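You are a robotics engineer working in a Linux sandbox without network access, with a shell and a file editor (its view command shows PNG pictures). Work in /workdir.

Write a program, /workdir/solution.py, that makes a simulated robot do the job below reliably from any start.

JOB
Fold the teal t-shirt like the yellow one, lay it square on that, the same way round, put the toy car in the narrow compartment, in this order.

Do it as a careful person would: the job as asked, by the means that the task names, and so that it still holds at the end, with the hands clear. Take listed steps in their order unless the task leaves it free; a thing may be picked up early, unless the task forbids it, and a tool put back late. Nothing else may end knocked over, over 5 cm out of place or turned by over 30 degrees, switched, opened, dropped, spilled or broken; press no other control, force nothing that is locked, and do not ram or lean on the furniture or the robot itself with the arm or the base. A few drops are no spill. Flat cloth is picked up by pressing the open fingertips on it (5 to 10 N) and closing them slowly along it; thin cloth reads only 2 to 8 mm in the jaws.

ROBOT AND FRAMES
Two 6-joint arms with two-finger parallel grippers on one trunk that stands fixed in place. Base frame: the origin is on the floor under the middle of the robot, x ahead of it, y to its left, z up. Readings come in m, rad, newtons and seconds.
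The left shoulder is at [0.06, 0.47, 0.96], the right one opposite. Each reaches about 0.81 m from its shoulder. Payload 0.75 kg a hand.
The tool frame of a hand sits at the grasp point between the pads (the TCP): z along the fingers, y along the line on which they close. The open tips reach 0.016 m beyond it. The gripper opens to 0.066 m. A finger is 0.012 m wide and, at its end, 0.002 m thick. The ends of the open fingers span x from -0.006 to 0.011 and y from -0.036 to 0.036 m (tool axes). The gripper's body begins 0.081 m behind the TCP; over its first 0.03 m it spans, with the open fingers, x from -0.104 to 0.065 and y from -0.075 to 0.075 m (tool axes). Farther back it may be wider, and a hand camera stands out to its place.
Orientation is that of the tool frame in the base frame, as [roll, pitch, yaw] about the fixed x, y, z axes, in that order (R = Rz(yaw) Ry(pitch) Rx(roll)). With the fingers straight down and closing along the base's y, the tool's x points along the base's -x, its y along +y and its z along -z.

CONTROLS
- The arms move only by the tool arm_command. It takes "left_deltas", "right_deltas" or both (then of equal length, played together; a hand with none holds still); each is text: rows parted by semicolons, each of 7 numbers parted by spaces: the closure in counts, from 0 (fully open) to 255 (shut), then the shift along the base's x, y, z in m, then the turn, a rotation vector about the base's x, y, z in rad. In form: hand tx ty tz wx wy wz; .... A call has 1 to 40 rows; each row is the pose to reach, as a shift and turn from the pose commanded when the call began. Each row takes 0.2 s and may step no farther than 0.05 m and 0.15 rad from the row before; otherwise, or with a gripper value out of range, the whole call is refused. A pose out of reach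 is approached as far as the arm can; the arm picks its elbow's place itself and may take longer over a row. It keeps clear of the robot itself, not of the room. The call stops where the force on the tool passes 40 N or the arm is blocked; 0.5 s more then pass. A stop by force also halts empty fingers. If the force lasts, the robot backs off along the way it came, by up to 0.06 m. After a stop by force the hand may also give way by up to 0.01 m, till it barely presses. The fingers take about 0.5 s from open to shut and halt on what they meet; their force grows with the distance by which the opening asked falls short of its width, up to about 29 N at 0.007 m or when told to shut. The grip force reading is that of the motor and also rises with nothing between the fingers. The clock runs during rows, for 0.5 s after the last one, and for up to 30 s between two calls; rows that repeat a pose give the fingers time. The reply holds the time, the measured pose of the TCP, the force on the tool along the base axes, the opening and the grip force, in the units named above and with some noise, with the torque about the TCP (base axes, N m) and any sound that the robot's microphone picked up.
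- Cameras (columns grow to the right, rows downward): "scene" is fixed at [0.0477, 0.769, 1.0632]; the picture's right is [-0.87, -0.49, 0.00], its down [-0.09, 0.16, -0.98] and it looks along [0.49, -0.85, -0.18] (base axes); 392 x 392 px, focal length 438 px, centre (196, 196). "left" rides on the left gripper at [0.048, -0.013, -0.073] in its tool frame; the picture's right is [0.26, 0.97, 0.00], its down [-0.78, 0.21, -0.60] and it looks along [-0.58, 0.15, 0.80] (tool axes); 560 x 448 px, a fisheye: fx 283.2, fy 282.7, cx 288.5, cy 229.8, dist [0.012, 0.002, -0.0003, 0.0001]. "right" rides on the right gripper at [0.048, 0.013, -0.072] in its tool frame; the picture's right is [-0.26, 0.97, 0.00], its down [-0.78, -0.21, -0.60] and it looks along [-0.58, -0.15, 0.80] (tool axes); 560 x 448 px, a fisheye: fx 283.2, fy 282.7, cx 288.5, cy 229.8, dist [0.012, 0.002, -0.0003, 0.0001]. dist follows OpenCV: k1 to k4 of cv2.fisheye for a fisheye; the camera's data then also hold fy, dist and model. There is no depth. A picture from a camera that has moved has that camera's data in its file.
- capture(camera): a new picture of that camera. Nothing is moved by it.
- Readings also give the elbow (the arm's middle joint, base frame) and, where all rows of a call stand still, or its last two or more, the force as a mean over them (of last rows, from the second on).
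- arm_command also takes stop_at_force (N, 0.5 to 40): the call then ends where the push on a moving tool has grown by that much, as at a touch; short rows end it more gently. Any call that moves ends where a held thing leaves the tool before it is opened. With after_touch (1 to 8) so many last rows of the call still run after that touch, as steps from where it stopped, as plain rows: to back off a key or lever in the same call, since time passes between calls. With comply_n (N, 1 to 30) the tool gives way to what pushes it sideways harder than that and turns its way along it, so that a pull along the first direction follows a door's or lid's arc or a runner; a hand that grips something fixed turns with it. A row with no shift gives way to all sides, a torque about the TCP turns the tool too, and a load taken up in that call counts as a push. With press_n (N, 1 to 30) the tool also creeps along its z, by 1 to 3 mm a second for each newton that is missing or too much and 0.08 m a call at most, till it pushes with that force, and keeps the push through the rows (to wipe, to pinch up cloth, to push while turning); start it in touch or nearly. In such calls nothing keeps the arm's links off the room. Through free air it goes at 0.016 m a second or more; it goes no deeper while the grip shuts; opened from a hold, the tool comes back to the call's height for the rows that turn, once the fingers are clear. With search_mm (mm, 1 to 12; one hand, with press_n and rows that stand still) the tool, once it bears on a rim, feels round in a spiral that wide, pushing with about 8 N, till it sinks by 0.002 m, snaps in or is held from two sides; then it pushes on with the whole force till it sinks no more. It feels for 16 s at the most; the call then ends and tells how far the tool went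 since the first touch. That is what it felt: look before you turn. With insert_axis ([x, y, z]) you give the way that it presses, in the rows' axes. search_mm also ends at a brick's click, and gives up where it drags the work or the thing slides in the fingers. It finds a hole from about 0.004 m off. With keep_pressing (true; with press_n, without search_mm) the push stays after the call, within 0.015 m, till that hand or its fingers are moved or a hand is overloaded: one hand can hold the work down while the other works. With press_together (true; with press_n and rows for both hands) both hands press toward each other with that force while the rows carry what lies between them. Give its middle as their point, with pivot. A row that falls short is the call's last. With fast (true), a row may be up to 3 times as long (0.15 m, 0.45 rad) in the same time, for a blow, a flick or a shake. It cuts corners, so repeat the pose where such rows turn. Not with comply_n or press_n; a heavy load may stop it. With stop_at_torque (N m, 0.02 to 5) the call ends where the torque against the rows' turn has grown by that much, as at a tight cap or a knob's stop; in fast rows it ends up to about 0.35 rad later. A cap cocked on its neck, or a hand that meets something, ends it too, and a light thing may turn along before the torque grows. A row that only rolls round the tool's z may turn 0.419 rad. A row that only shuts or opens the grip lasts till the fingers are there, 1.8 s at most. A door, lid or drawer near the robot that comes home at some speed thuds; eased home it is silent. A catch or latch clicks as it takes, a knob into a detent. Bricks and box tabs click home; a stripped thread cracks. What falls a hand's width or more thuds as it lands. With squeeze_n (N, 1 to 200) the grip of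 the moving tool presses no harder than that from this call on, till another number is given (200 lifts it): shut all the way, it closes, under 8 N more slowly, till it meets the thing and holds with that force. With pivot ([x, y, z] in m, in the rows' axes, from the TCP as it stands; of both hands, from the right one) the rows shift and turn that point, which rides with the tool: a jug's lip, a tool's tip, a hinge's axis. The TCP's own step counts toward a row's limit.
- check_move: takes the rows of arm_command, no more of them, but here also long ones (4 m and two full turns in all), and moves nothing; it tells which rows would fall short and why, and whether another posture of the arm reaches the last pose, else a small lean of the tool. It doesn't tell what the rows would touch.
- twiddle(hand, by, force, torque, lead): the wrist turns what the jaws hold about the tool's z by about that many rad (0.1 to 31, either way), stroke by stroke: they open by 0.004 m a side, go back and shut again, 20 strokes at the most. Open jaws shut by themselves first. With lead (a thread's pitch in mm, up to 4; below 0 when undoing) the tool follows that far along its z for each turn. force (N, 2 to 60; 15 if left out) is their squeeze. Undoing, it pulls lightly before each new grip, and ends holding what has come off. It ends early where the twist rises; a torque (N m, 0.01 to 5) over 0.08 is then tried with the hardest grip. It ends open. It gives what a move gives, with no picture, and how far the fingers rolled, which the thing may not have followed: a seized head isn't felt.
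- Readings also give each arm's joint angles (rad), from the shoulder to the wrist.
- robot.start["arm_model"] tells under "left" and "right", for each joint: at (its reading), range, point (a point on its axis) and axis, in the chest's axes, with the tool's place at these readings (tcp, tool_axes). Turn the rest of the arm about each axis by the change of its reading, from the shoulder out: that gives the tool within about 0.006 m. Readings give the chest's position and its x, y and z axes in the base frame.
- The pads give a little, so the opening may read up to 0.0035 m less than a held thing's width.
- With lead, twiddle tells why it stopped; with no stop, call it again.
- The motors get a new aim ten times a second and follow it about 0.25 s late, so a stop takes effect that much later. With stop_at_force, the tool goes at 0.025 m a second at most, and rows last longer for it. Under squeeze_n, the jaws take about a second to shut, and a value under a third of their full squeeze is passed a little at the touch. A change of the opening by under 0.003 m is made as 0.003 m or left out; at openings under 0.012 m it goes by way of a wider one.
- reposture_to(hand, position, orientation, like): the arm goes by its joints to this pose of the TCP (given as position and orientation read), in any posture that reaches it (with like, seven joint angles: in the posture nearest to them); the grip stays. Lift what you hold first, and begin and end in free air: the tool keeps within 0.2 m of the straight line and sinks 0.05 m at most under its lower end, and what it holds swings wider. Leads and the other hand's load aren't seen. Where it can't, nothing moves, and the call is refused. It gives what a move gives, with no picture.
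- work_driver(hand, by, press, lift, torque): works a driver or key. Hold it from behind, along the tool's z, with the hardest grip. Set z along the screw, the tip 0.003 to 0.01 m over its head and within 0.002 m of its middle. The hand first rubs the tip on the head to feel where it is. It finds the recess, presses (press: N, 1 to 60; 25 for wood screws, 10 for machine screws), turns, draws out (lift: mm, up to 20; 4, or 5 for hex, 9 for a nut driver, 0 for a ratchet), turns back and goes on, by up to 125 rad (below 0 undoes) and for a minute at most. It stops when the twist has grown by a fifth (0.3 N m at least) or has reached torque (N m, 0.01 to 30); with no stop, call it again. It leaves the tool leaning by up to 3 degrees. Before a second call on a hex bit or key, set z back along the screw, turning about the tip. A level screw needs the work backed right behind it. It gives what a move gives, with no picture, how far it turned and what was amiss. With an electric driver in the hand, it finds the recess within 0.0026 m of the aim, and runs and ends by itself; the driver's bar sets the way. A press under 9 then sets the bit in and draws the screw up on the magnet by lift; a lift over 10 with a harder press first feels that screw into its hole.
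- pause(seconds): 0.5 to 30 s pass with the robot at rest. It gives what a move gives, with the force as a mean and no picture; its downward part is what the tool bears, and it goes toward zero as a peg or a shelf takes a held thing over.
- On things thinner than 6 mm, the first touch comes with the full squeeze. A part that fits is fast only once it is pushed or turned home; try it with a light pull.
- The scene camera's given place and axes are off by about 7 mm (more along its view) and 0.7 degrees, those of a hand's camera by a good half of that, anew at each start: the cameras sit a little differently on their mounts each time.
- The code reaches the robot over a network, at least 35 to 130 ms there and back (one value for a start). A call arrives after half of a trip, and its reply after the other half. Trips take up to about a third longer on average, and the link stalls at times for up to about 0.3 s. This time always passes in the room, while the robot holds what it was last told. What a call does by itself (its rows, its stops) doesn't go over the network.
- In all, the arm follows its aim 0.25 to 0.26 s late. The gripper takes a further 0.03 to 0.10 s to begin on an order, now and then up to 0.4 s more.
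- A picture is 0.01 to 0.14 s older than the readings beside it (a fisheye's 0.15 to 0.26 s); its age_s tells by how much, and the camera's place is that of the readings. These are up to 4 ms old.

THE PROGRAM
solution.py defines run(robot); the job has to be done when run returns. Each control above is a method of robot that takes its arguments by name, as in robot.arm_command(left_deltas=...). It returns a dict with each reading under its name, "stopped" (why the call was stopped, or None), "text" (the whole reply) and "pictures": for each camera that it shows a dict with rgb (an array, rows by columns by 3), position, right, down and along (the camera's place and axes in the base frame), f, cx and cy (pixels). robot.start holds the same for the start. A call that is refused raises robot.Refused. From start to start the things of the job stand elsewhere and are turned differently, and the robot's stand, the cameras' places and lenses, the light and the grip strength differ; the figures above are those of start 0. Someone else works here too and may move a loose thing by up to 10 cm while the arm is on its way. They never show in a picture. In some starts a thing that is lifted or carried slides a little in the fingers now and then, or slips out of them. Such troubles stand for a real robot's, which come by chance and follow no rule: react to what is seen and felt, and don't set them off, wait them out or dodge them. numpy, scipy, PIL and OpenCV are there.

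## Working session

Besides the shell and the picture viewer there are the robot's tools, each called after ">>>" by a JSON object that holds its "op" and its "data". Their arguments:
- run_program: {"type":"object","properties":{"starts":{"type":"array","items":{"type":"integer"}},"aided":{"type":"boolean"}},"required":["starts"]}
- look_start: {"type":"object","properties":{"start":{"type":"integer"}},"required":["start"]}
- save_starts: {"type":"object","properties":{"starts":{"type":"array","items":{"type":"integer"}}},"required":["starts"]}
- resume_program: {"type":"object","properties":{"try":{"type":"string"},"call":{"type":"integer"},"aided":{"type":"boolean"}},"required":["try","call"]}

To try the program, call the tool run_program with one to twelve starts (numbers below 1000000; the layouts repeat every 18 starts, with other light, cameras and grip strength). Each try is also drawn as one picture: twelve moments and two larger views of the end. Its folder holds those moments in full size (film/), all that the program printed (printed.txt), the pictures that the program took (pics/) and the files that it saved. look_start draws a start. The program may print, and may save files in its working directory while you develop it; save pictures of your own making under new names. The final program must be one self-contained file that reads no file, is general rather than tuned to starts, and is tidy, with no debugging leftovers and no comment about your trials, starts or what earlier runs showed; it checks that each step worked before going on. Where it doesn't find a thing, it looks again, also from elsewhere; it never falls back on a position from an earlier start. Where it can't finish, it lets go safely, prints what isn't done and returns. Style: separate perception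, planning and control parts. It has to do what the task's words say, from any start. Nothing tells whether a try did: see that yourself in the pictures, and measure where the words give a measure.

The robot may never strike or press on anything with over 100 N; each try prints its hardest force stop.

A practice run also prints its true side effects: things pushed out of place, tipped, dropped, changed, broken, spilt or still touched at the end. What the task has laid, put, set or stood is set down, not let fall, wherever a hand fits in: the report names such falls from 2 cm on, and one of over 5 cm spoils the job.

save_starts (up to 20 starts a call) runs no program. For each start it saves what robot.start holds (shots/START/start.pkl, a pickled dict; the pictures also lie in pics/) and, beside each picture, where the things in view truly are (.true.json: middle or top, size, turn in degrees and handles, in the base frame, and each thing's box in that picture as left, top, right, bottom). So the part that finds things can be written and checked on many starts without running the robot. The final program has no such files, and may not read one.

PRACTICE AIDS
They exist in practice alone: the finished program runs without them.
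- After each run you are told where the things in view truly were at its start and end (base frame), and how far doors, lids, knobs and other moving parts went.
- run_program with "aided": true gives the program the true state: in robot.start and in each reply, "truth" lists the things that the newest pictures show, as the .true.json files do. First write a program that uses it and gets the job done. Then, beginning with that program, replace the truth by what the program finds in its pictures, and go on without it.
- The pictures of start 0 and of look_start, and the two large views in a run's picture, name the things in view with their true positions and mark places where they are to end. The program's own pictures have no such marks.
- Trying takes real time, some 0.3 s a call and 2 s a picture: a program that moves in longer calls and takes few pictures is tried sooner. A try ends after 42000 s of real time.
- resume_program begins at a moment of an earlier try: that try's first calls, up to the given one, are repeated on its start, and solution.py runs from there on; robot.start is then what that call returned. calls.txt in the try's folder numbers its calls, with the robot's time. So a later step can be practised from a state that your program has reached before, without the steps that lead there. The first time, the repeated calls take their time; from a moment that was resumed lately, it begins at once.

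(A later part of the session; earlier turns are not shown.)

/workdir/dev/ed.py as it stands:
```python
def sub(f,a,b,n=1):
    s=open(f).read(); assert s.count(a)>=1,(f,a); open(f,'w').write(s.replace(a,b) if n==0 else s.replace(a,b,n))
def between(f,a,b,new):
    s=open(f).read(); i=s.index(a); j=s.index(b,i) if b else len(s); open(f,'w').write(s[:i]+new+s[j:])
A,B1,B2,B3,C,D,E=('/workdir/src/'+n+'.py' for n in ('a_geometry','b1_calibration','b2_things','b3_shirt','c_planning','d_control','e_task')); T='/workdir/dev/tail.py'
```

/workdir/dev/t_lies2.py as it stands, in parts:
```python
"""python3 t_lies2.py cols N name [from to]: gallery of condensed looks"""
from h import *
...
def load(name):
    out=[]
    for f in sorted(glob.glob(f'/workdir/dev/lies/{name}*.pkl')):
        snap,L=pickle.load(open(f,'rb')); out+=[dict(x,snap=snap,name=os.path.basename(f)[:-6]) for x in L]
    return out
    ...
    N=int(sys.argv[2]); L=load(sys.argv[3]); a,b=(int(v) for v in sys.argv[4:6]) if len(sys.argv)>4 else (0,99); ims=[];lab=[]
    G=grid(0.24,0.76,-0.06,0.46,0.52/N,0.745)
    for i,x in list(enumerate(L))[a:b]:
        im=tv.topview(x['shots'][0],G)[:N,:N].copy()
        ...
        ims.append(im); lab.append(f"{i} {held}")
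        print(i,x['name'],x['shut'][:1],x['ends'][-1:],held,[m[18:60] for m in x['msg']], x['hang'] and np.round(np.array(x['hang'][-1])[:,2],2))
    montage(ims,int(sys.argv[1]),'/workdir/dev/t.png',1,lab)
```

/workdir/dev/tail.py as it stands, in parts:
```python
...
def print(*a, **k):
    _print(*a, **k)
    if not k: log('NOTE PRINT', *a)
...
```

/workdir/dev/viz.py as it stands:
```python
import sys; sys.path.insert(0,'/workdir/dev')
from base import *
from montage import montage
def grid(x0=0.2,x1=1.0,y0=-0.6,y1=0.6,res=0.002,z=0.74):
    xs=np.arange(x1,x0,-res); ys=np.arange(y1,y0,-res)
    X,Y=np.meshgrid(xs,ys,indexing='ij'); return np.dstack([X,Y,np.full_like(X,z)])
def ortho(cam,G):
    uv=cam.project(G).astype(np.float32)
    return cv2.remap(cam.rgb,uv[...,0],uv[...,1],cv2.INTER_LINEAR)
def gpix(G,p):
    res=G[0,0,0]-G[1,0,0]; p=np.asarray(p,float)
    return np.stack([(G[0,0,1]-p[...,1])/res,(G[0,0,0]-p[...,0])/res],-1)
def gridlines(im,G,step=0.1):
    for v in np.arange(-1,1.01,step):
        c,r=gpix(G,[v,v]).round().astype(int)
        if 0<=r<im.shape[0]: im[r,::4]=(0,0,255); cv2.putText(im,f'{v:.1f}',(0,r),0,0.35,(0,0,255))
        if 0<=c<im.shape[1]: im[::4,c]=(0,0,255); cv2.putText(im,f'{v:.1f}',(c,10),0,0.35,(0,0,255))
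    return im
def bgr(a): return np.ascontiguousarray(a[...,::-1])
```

```bash
cd /workdir/dev; python3 t_lies.py 059 | tr '\n' ' '; cat > t_tab.py <<'E'
from t_lies2 import *
L=load(sys.argv[1])
last=None; flat=[]
for i,x in enumerate(L):
    if x['name']!=last: print(); print(x['name'].split('start')[1],end=': '); last=x['name']
    Hs=[np.array(h) for h in x['hang'] if np.array(h)[:,2].max()>1.1]
    if not Hs: print(f'{i}:-',end=' | '); continue
    H=Hs[-1]; r=[(w,p) for h,(w,p) in x['shut'] if h=='right' and p[2]>0.84]
    k=H[:,2].argmax(); lo=np.argsort(H[:,2])[:2]
    held=''.join(str(np.linalg.norm(H-p,axis=1).argmin()) if w>0.0007 else 'x' for w,p in r)
    m=(x['msg'] or ['OK'])[0]; m=([t for t in ('lie open','front','held up','lost','fall open','practice','reach','OK','not seen','caught') if t in m] or [m])[0]
    print(f"{i}:L{k}({(1.335-H[k,2])*100:.0f}) {lo[0]}{lo[1]}+{(H[lo[1],2]-H[lo[0],2])*100:.0f} R{held}/{len(x['ends'])} {m}",end=' | ')
    if m=='OK' and i+1<len(L) and L[i+1]['name']==x['name']: flat.append(i+1)
print('\nafter OK:',','.join(map(str,flat)))
E
python3 t_tab.py 059_
python3 - <<'E'
from ed import *
sub('t_lies2.py',"for i,x in list(enumerate(L))[a:b]:","for i,x in ([(int(k),L[int(k)]) for k in sys.argv[4].split(',')] if len(sys.argv)==5 else list(enumerate(L))[a:b]):")
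sub('t_lies2.py',"        print(i,","        if len(sys.argv)!=5: print(i,")
sub('t_lies2.py',"G=grid(0.24,0.76,-0.06,0.46,","G=grid(0.24,0.76,-0.09,0.43,")
E
```

```text
059_start87 12 059_start88 12 059_start89 8 059_start90 9 059_start91 3 059_start92 13 059_start93 1 059_start94 11 059_start95 1 059_start96 2 059_start97 13 059_start98 8 
87: 0:- | 1:L4(1) 12+11 R/1 fall open | 2:L3(-0) 10+7 R1/1 lie open | 3:L4(1) 10+6 R1/2 OK | 4:L4(4) 01+5 R0/2 lie open | 5:L3(2) 12+1 Rxx1/3 OK | 6:L3(4) 12+0 R/1 fall open | 7:L2(4) 03+1 R3/1 lie open | 8:L0(-3) 24+7 Rx2/3 lie open | 9:L3(-1) 12+4 R1/1 OK | 10:L3(-1) 12+5 R1/1 OK | 11:L3(0) 12+3 R1/1 OK | 
88: 12:L3(0) 12+2 R1/1 practice | 13:L2(-1) 03+2 R0/1 OK | 14:L2(1) 03+7 R0/1 OK | 15:L2(6) 03+9 R0/1 lie open | 16:L0(-3) 24+7 Rxxx2/4 lie open | 17:L3(-0) 12+3 R1/1 OK | 18:L4(5) 10+5 R1/1 lost | 19:L2(10) 30+2 R3/1 lie open | 20:L0(-2) 24+6 R2/2 lie open | 21:L3(-2) 12+3 R1/2 OK | 22:L4(1) 01+3 R1/1 lie open | 23:L3(-2) 12+1 R2/1 OK | 
89: 24:L3(1) 12+1 R1/1 practice | 25:L0(-2) 24+2 R2/1 lie open | 26:L4(2) 10+0 R1/1 lie open | 27:L2(0) 03+1 Rxx0/3 OK | 28:L2(0) 03+4 R0/1 OK | 29:L2(7) 03+7 R0/1 lie open | 30:L4(1) 01+5 Rx0/2 OK | 31:L3(-1) 12+3 R1/1 OK | 
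90: 32:L3(1) 12+2 R1/1 practice | 33:L1(-1) 34+8 R3/1 lie open | 34:L1(10) 34+4 Rxx3/3 lie open | 35:L2(-0) 34+20 R3/2 lie open | 36:L3(-1) 12+2 Rxx1/5 OK | 37:- | 38:L4(-1) 10+4 R1/1 lie open | 39:L2(-1) 03+2 R0/1 OK | 40:L4(5) 01+6 R0/1 lie open | 
91: 41:L3(0) 12+2 R1/1 practice | 42:L2(-0) 30+2 R3/2 lie open | 43:L0(-1) 24+5 Rx2/3 lost | 
92: 44:L3(1) 12+2 R1/1 OK | 45:L3(-1) 12+5 R1/1 OK | 46:L3(3) 12+7 R1/1 OK | 47:L4(6) 10+7 R1/1 lie open | 48:L1(-1) 34+6 Rxx3/3 lost | 49:L1(-1) 34+7 Rxx3/3 lost | 50:L4(4) 01+6 R/1 fall open | 51:L4(9) 03+2 R/1 fall open | 52:L2(2) 03+5 R0/1 OK | 53:L1(-2) 34+8 Rxx3/3 lie open | 54:L2(-1) 03+5 R0/1 OK | 55:L2(-1) 03+3 R0/1 OK | 56:L2(0) 03+6 R0/1 OK | 
93: 57:L3(0) 12+2 R1/1 OK | 
94: 58:L3(1) 12+2 R1/1 OK | 59:L1(2) 34+2 R4/2 lost | 60:L1(16) 30+4 R3/2 lie open | 61:L0(-2) 24+7 R2/2 lie open | 62:L2(-0) 03+5 R0/1 OK | 63:L2(3) 03+7 R0/1 lost | 64:L0(-1) 24+6 R2/2 lie open | 65:L2(4) 03+3 Rx0/2 OK | 66:L2(2) 03+6 R0/1 OK | 67:L2(2) 03+8 R0/1 lie open | 68:L2(7) 03+7 R0/1 lie open | 
95: 69:L3(0) 12+2 R1/1 OK | 
96: 70:L3(1) 12+2 R1/1 OK | 71:L3(-0) 12+3 R1/1 OK | 
97: 72:L3(0) 12+2 R1/1 practice | 73:L1(-1) 34+6 Rx3/2 lie open | 74:L2(-2) 03+5 R0/1 OK | 75:L2(-1) 03+2 R0/1 OK | 76:L2(2) 03+7 R0/1 OK | 77:L4(4) 01+6 R0/1 lie open | 78:L0(9) 43+6 R4/1 lie open | 79:L4(-1) 10+1 R1/1 lie open | 80:L1(3) 34+6 Rx3/2 lie open | 81:L3(4) 10+10 Rxx1/4 lie open | 82:L1(-1) 34+10 R3/1 lie open | 83:L1(6) 34+10 R3/1 lie open | 84:L1(2) 34+10 R3/1 lie open | 
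98: 85:L3(1) 12+2 R1/1 practice | 86:L3(2) 21+1 Rxxxxx/5 caught | 87:L4(0) 10+7 R1/1 lie open | 88:L2(-1) 03+1 R0/1 OK | 89:L2(-1) 03+5 R0/1 OK | 90:L2(8) 03+6 R0/1 lie open | 91:L1(3) 34+4 R3/1 lie open | 92:L2(-0) 03+4 R0/2 OK | 
after OK: 4,6,10,11,14,15,18,22,28,29,31,37,40,45,46,47,53,55,56,59,63,66,67,71,75,76,77,89,90
```

```bash
cd /workdir/dev; python3 t_lies2.py 6 266 059_ 4,6,10,11,14,15,18,22,28,29,31,37,40,45,46,47,53,55,56,59,63,66,67,71,75,76,77,89,90
```

```text
Traceback (most recent call last):
  File "/workdir/dev/t_lies2.py", line 15, in <module>
    N=int(sys.argv[2]); L=load(sys.argv[3]); a,b=(int(v) for v in sys.argv[4:6]) if len(sys.argv)>4 else (0,99); ims=[];lab=[]
                                             ^^^
  File "/workdir/dev/t_lies2.py", line 15, in <genexpr>
    N=int(sys.argv[2]); L=load(sys.argv[3]); a,b=(int(v) for v in sys.argv[4:6]) if len(sys.argv)>4 else (0,99); ims=[];lab=[]
                                                  ~~~^^^
ValueError: invalid literal for int() with base 10: '4,6,10,11,14,15,18,22,28,29,31,37,40,45,46,47,53,55,56,59,63,66,67,71,75,76,77,89,90'
```

View /workdir/dev/t.png

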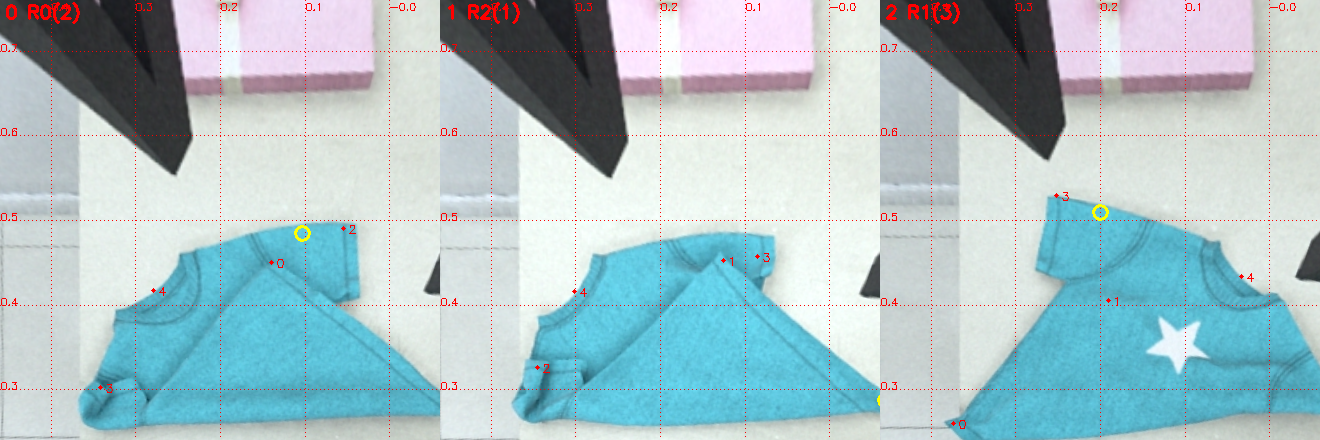

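```bash
cd /workdir/dev; sed -i 's/if len(sys.argv)>4 else (0,99)/if len(sys.argv)>5 else (0,99)/' t_lies2.py; python3 t_lies2.py 6 266 059_ 4,6,10,11,14,15,18,22,28,29,31,37,40,45,46,47,53,55,56,59,63,66,67,71,75,76,77,89,90
```

```text
(no output)
```

View /workdir/dev/t.png

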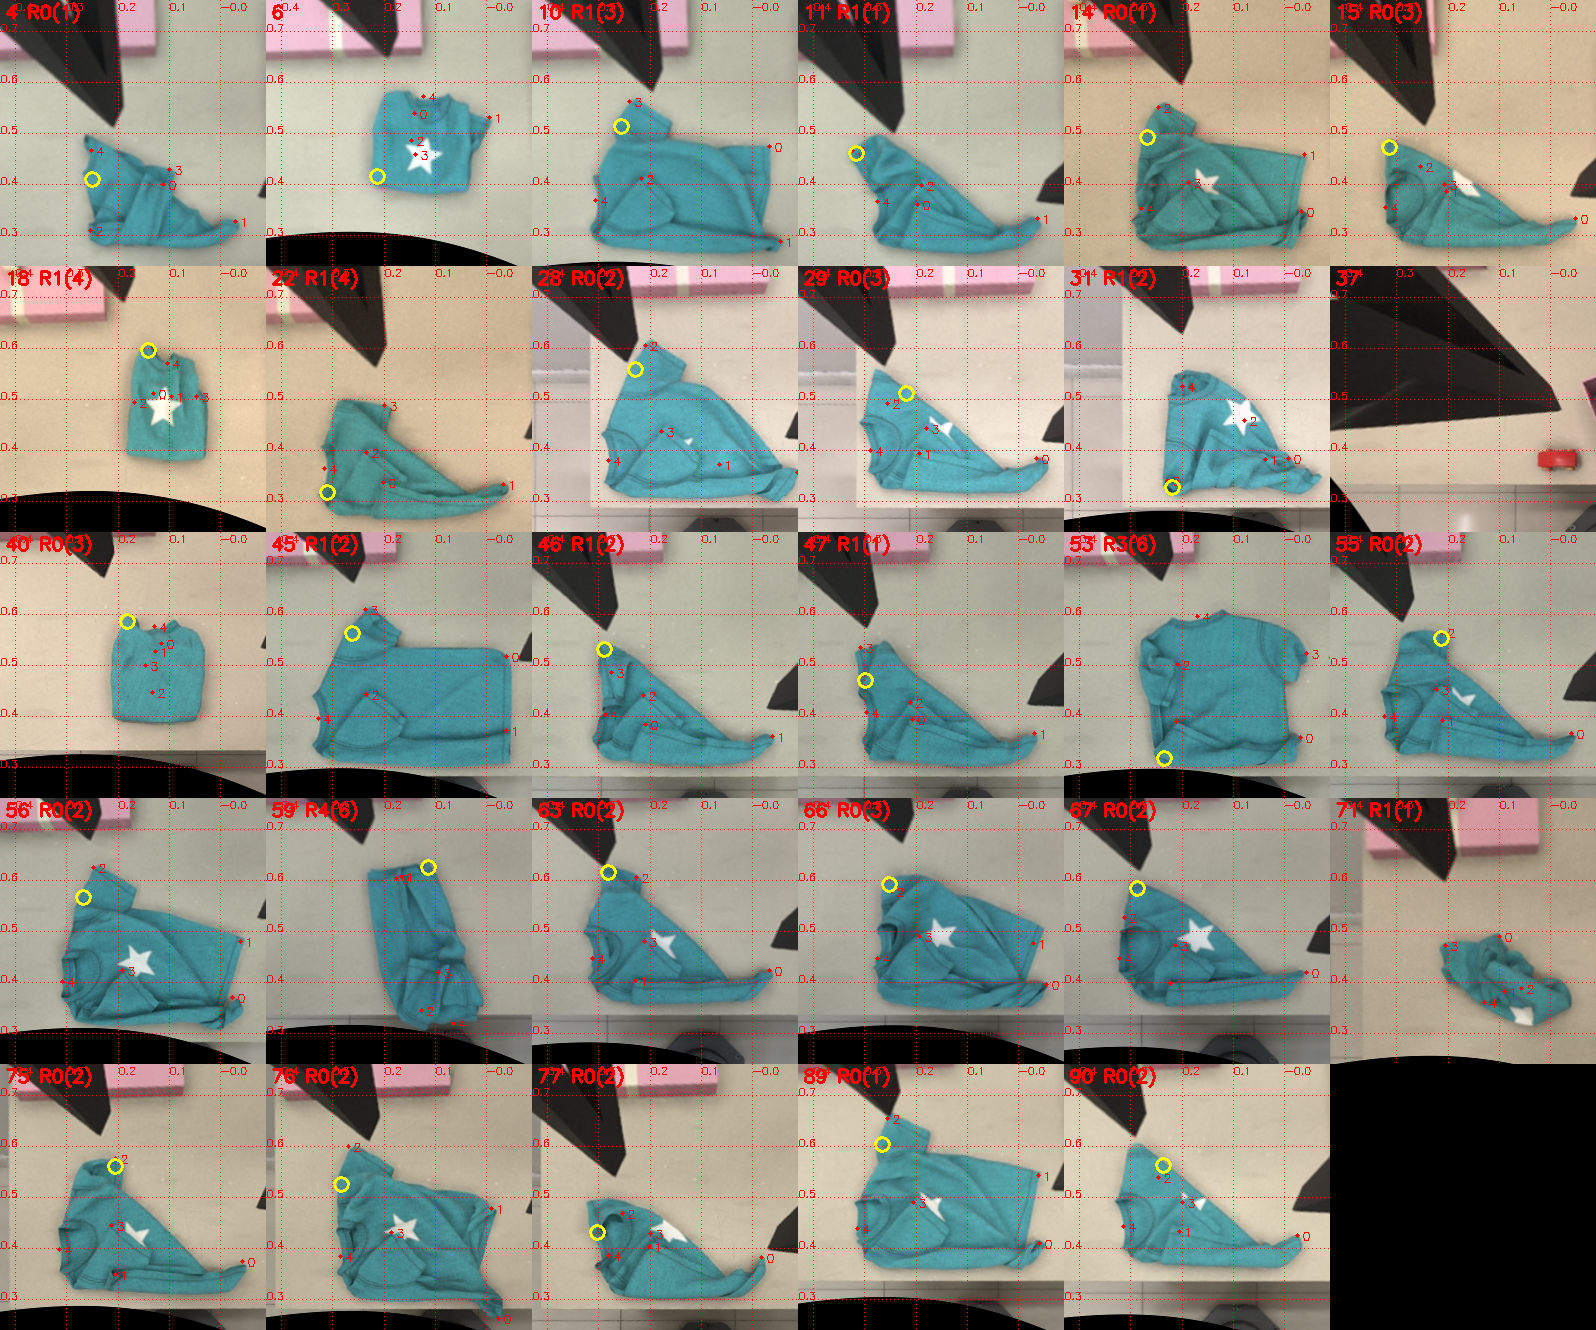

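```bash
cd /workdir/dev; python3 t_lies2.py 6 266 059_ 9,17,21,26,34,35,54,61,62,65,74,81,83,84,92,43,48,49; cd ../runs; grep -B14 -A12 "right hand lost" 059_start91/log.txt | grep -v "  shot" | sed -e 's/NOTE //' -e 's/eR=\[[^]]*\]//' -e 's/  */ /g' -e 's/F=.*//' | cut -c1-150; grep -h STOP 059_start9[24]/log.txt | cut -c1-150
```

```text
 #139 t=242.1 (1277s) move right tip=[0.5053 0.0921 0.8858] e=[-1. -0.4 -6.7] w=0.0549 m=0.20 
 #140 t=243.8 (1286s) _logged_set right tip=[0.506 0.0929 0.8854] e=[-0.3 0.4 -6.9] w=0.0 m=0.20 
SHUT {'right': (0.0, [0.506, 0.093, 0.885])}
 #141 t=248.5 (1317s) move right tip=[ 0.4967 -0.1521 0.9661] e=[ 1.8 -0.6 -3.9] w=0.0657 m=0.23 
 #144 t=253.6 (1347s) move right tip=[ 0.2963 -0.0109 0.9673] e=[-0.8 -1. -2.7] w=0.0657 m=0.23 
hanging_ends ([[0.499, 0.088, 0.897]], array([0.473, 0.054, 1.337]))
free_approach -35
 #147 t=257.4 (1371s) move right tip=[0.5123 0.0902 0.8933] e=[ 0.2 -1.7 -6. ] w=0.0549 m=0.21 
 #148 t=258.5 (1378s) _logged_set right tip=[0.5127 0.0914 0.8927] e=[ 0.6 -0.5 -6.3] w=0.0056 m=0.21 
SHUT {'right': (0.0056, [0.513, 0.091, 0.893])}
 #149 t=266.4 (1447s) move left tip=[0.3851 0.4163 0.7592] e=[ 1.9 -0.8 -0.8] w=0.0028 m=0.17 
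 #149 t=266.4 (1447s) move right tip=[0.3843 0.0026 0.7614] e=[1.1 2.6 1.4] w=0.0 m=0.18 
PRINT Trouble in spread: the right hand lost its hold
 #150 t=267.3 (1458s) _logged_set right tip=[ 0.3813 -0.0006 0.755 ] e=[-2. -0.6 -5. ] w=0.04 m=0.21 
 #151 t=268.7 (1471s) move right tip=[ 0.3808 -0.0007 0.8523] e=[-2.4 -0.7 -7.7] w=0.04 m=0.25 
STOP 274.9 left hand out of reach, approached as far as the arm can: row 28 (row 28: the arm would meet the other arm; short by 0.006 m and 0.0 rad)
STOP 275.6 left hand out of reach, approached as far as the arm can: row 1 (row 1: the arm would meet the other arm; short by 0.04 m and 0.07 rad)
STOP 276.4 left hand out of reach, approached as far as the arm can: row 1 (row 1: the arm would meet the other arm; short by 0.037 m and 0.07 rad)
 #154 t=276.4 (1539s) move left tip=[0.4679 0.1172 0.901 ] e=[0. 0. 0.] w=0.0028 m=0.26 
PRINT Trouble in letting go: an arm is held up: left hand out of reach, approached as far as the arm can: row 1 (row 1: the arm would meet the other a
STEP spread after call 156 t=279.6 real=1569
 #157 t=281.0 (1580s) make_room_for right tip=[ 0.3017 -0.2501 0.9966] e=[ 1.7 -0. -3.3] w=0.066 m=0.60 
 #158 t=282.5 (1598s) views_of left tip=[0.396 0.119 1.1017] e=[-0.8 -0.6 -4.5] w=0.0657 m=0.32 
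find_shirt None
NOTE STOP 488.2 stopped in row 29 (left hand): the force on the tool passed its limit at 40 N (the readings are from after the stop) (hand on the othe
NOTE STOP 489.8 stopped in row 3 (left hand): the force on the tool passed its limit at 40 N (the readings are from after the stop) (hand on the other
NOTE STOP 576.7 stopped in row 29 (left hand): the force on the tool passed its limit at 40 N (the readings are from after the stop) (hand on the othe
NOTE STOP 313.7 stopped in row 29 (left hand): the force on the tool passed its limit at 40 N (the readings are from after the stop) (hand on the othe
NOTE STOP 612.8 stopped in row 4 (left hand): the held thing left the tool; the commanded pose is now the measured one
```

View /workdir/dev/t.png

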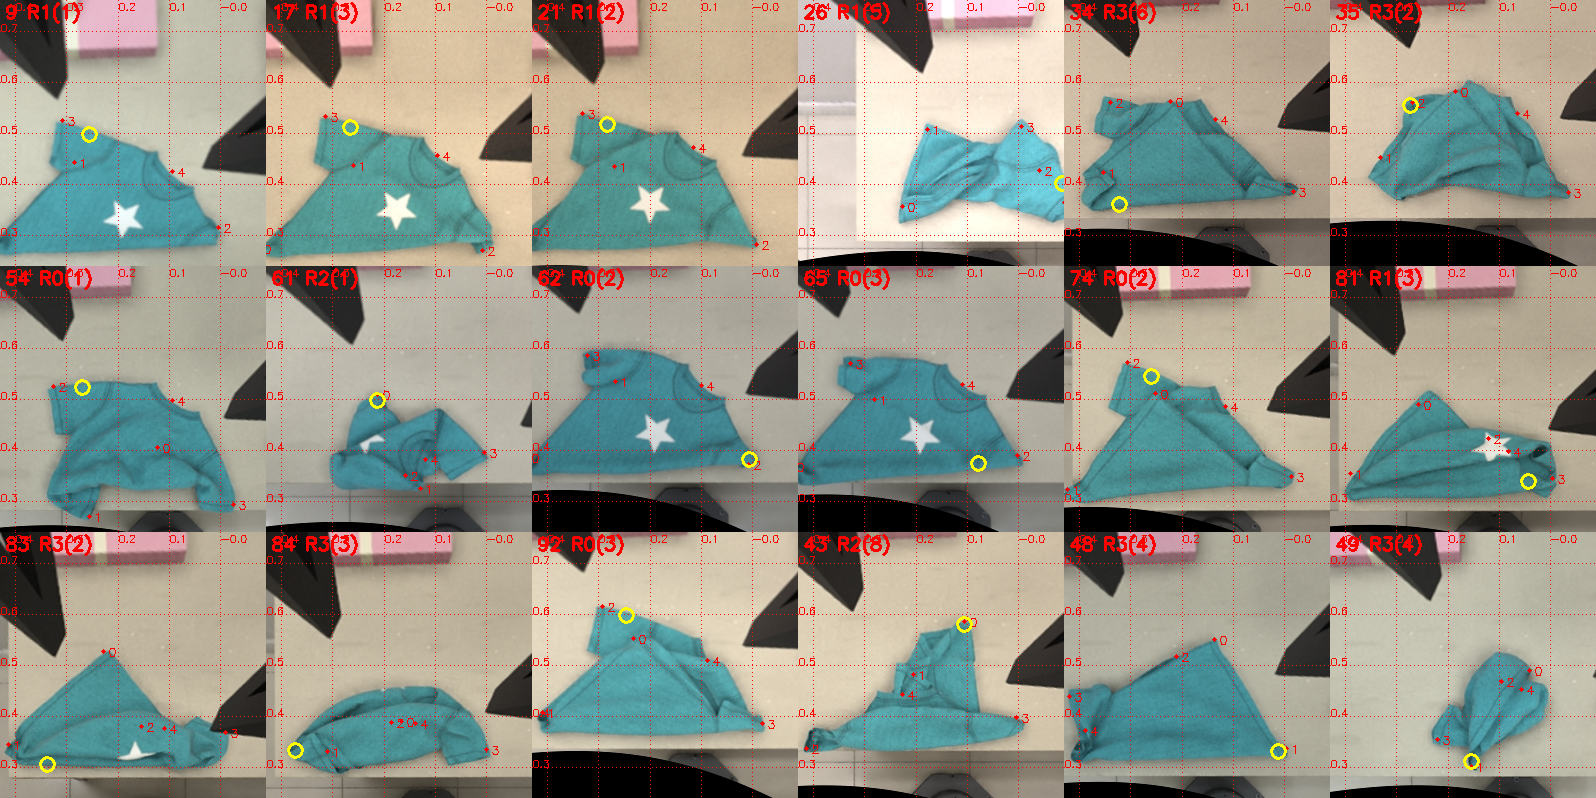

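```bash
cd /workdir/runs; grep -B22 -A32 -m1 "left hand lost" 059_start95/log.txt | sed -e 's/NOTE //' -e 's/eR=\[[^]]*\]//' -e 's/  */ /g' -e 's/F=.*//' -e 's/\[\[.*//' | cut -c1-150
```

```text
SHUT {'right': (0.0027, [0.247, -0.272, 0.787])}
 #253 t=432.9 (1902s) move right tip=[ 0.3771 -0.0532 0.7877] e=[-2.4 0.6 0.7] w=0.0027 m=0.44 
 #254 t=433.9 (1907s) _logged_set right tip=[ 0.3778 -0.0516 0.7855] e=[-1.7 2.3 -1.5] w=0.0298 m=0.44 
 #255 t=435.3 (1908s) move right tip=[ 0.3779 -0.0535 0.8809] e=[-1.6 0.3 -6.1] w=0.0298 m=0.48 
 #256 t=437.5 (1909s) views_of right tip=[ 0.4391 -0.1075 1.0729] e=[ 1.3 -0.2 -7.4] w=0.0658 m=0.37 
 shot 56 right 
 #259 t=440.7 (1912s) views_of right tip=[ 0.4572 -0.1411 1.0729] e=[ 1.6 -0.7 -1.5] w=0.0658 m=0.33 
 shot 57 right 
find_box c=[ 0.526 -0.098] yaw=-17 size=[0.303 0.209]
 #262 t=444.3 (1915s) make_room_for right tip=[ 0.3021 -0.2468 0.9956] e=[ 2. 3.1 -4.4] w=0.0658 m=0.41 
 #263 t=447.9 (1917s) views_of left tip=[ 0.2787 -0.0235 0.9777] e=[-0.5 -0.2 -3.3] w=0.0659 m=0.37 
 shot 58 left 
find_car c=[0.301 0.016] yaw=119 size=[0.074 0.041]
 #266 t=451.0 (1920s) carry_car left tip=[0.2995 0.0162 0.8582] e=[-2. 0.3 -6.8] w=0.0659 m=0.46 
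 shot 59 left 
find_car c=[0.298 0.018] yaw=120 size=[0.074 0.041]
 #269 t=453.6 (1922s) move left tip=[0.2948 0.0183 0.7983] e=[-3. 0.4 -1.7] w=0.056 m=0.51 
 #270 t=454.9 (1923s) move left tip=[0.3002 0.0197 0.755 ] e=[-0.6 2.2 -1.7] w=0.056 m=0.43 
 #271 t=456.6 (1925s) _logged_set left tip=[0.3012 0.0187 0.7541] e=[ 0.4 1.2 -2.6] w=0.04 m=0.43 
SHUT {'left': (0.04, [0.301, 0.019, 0.754])}
STOP 459.5 stopped in row 11 (left hand): the held thing left the tool; the commanded pose is now the measured one
 #272 t=459.5 (1927s) move left tip=[ 0.3518 -0.0181 0.8243] e=[0. 0. 0.] w=0.0 m=0.21 
PRINT Trouble in stow_car: the left hand lost its hold
 #273 t=460.6 (1928s) _logged_set left tip=[ 0.3514 -0.0175 0.8226] e=[-0.4 0.6 -1.7] w=0.04 m=0.40 
 #273 t=460.6 (1928s) _logged_set right tip=[ 0.3009 -0.2481 0.9945] e=[ 0.8 1.8 -5.5] w=0.0397 m=0.79 
 #274 t=462.1 (1929s) move left tip=[ 0.3551 -0.0257 0.9448] e=[ 3.3 -7.6 20.5] w=0.04 m=0.43 
 #274 t=462.1 (1929s) move right tip=[ 0.3015 -0.2477 1.0942] e=[ 1.4 2.2 -5.8] w=0.0397 m=0.46 
STEP stow_car after call 276 t=464.9 real=1930
 #277 t=466.3 (1931s) make_room_for left tip=[0.3309 0.4178 1.0479] e=[ 0.8 -2.2 -2.1] w=0.0659 m=0.56 
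 #278 t=468.1 (1932s) views_of right tip=[ 0.4366 -0.1103 1.0776] e=[ 0.3 -1.2 -2.7] w=0.0658 m=0.40 
 shot 60 right 
 #281 t=471.3 (1935s) views_of right tip=[ 0.4556 -0.1425 1.0721] e=[ 1.6 -0.2 -2.3] w=0.0658 m=0.36 
 shot 61 right 
find_box c=[ 0.526 -0.098] yaw=-17 size=[0.304 0.21 ]
 #284 t=474.9 (1937s) make_room_for right tip=[ 0.3005 -0.245 0.9961] e=[ 0.3 4.9 -3.9] w=0.0658 m=0.42 
 #285 t=478.6 (1940s) views_of left tip=[ 0.2774 -0.0259 0.9799] e=[-1.9 -2.3 -1.1] w=0.0659 m=0.36 
 shot 62 left 
find_car None
find_car None
find_car None
 #288 t=481.9 (1942s) views_of left tip=[0.2793 0.0482 0.9739] e=[ 0.8 0.5 -7.1] w=0.0659 m=0.44 
 shot 63 left 
find_car None
find_car None
find_car None
 #291 t=486.2 (1945s) make_room_for left tip=[0.3319 0.4192 1.046 ] e=[ 1.8 -0.8 -4. ] w=0.0659 m=0.63 
 #292 t=487.6 (1946s) views_of right tip=[ 0.365 -0.3562 0.9791] e=[ 1.3 4.1 -1.9] w=0.0658 m=0.81 
 shot 64 right 
find_car c=[ 0.36 -0.013] yaw=92 size=[0.074 0.041]
 #295 t=491.8 (1949s) carry_car right tip=[ 0.3562 -0.0122 0.8635] e=[-3.4 1.1 -1.5] w=0.0658 m=0.46 
 shot 65 right 
find_car None
find_car None
find_car None
PRINT Trouble in stow_car: the car is no longer where it was
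```

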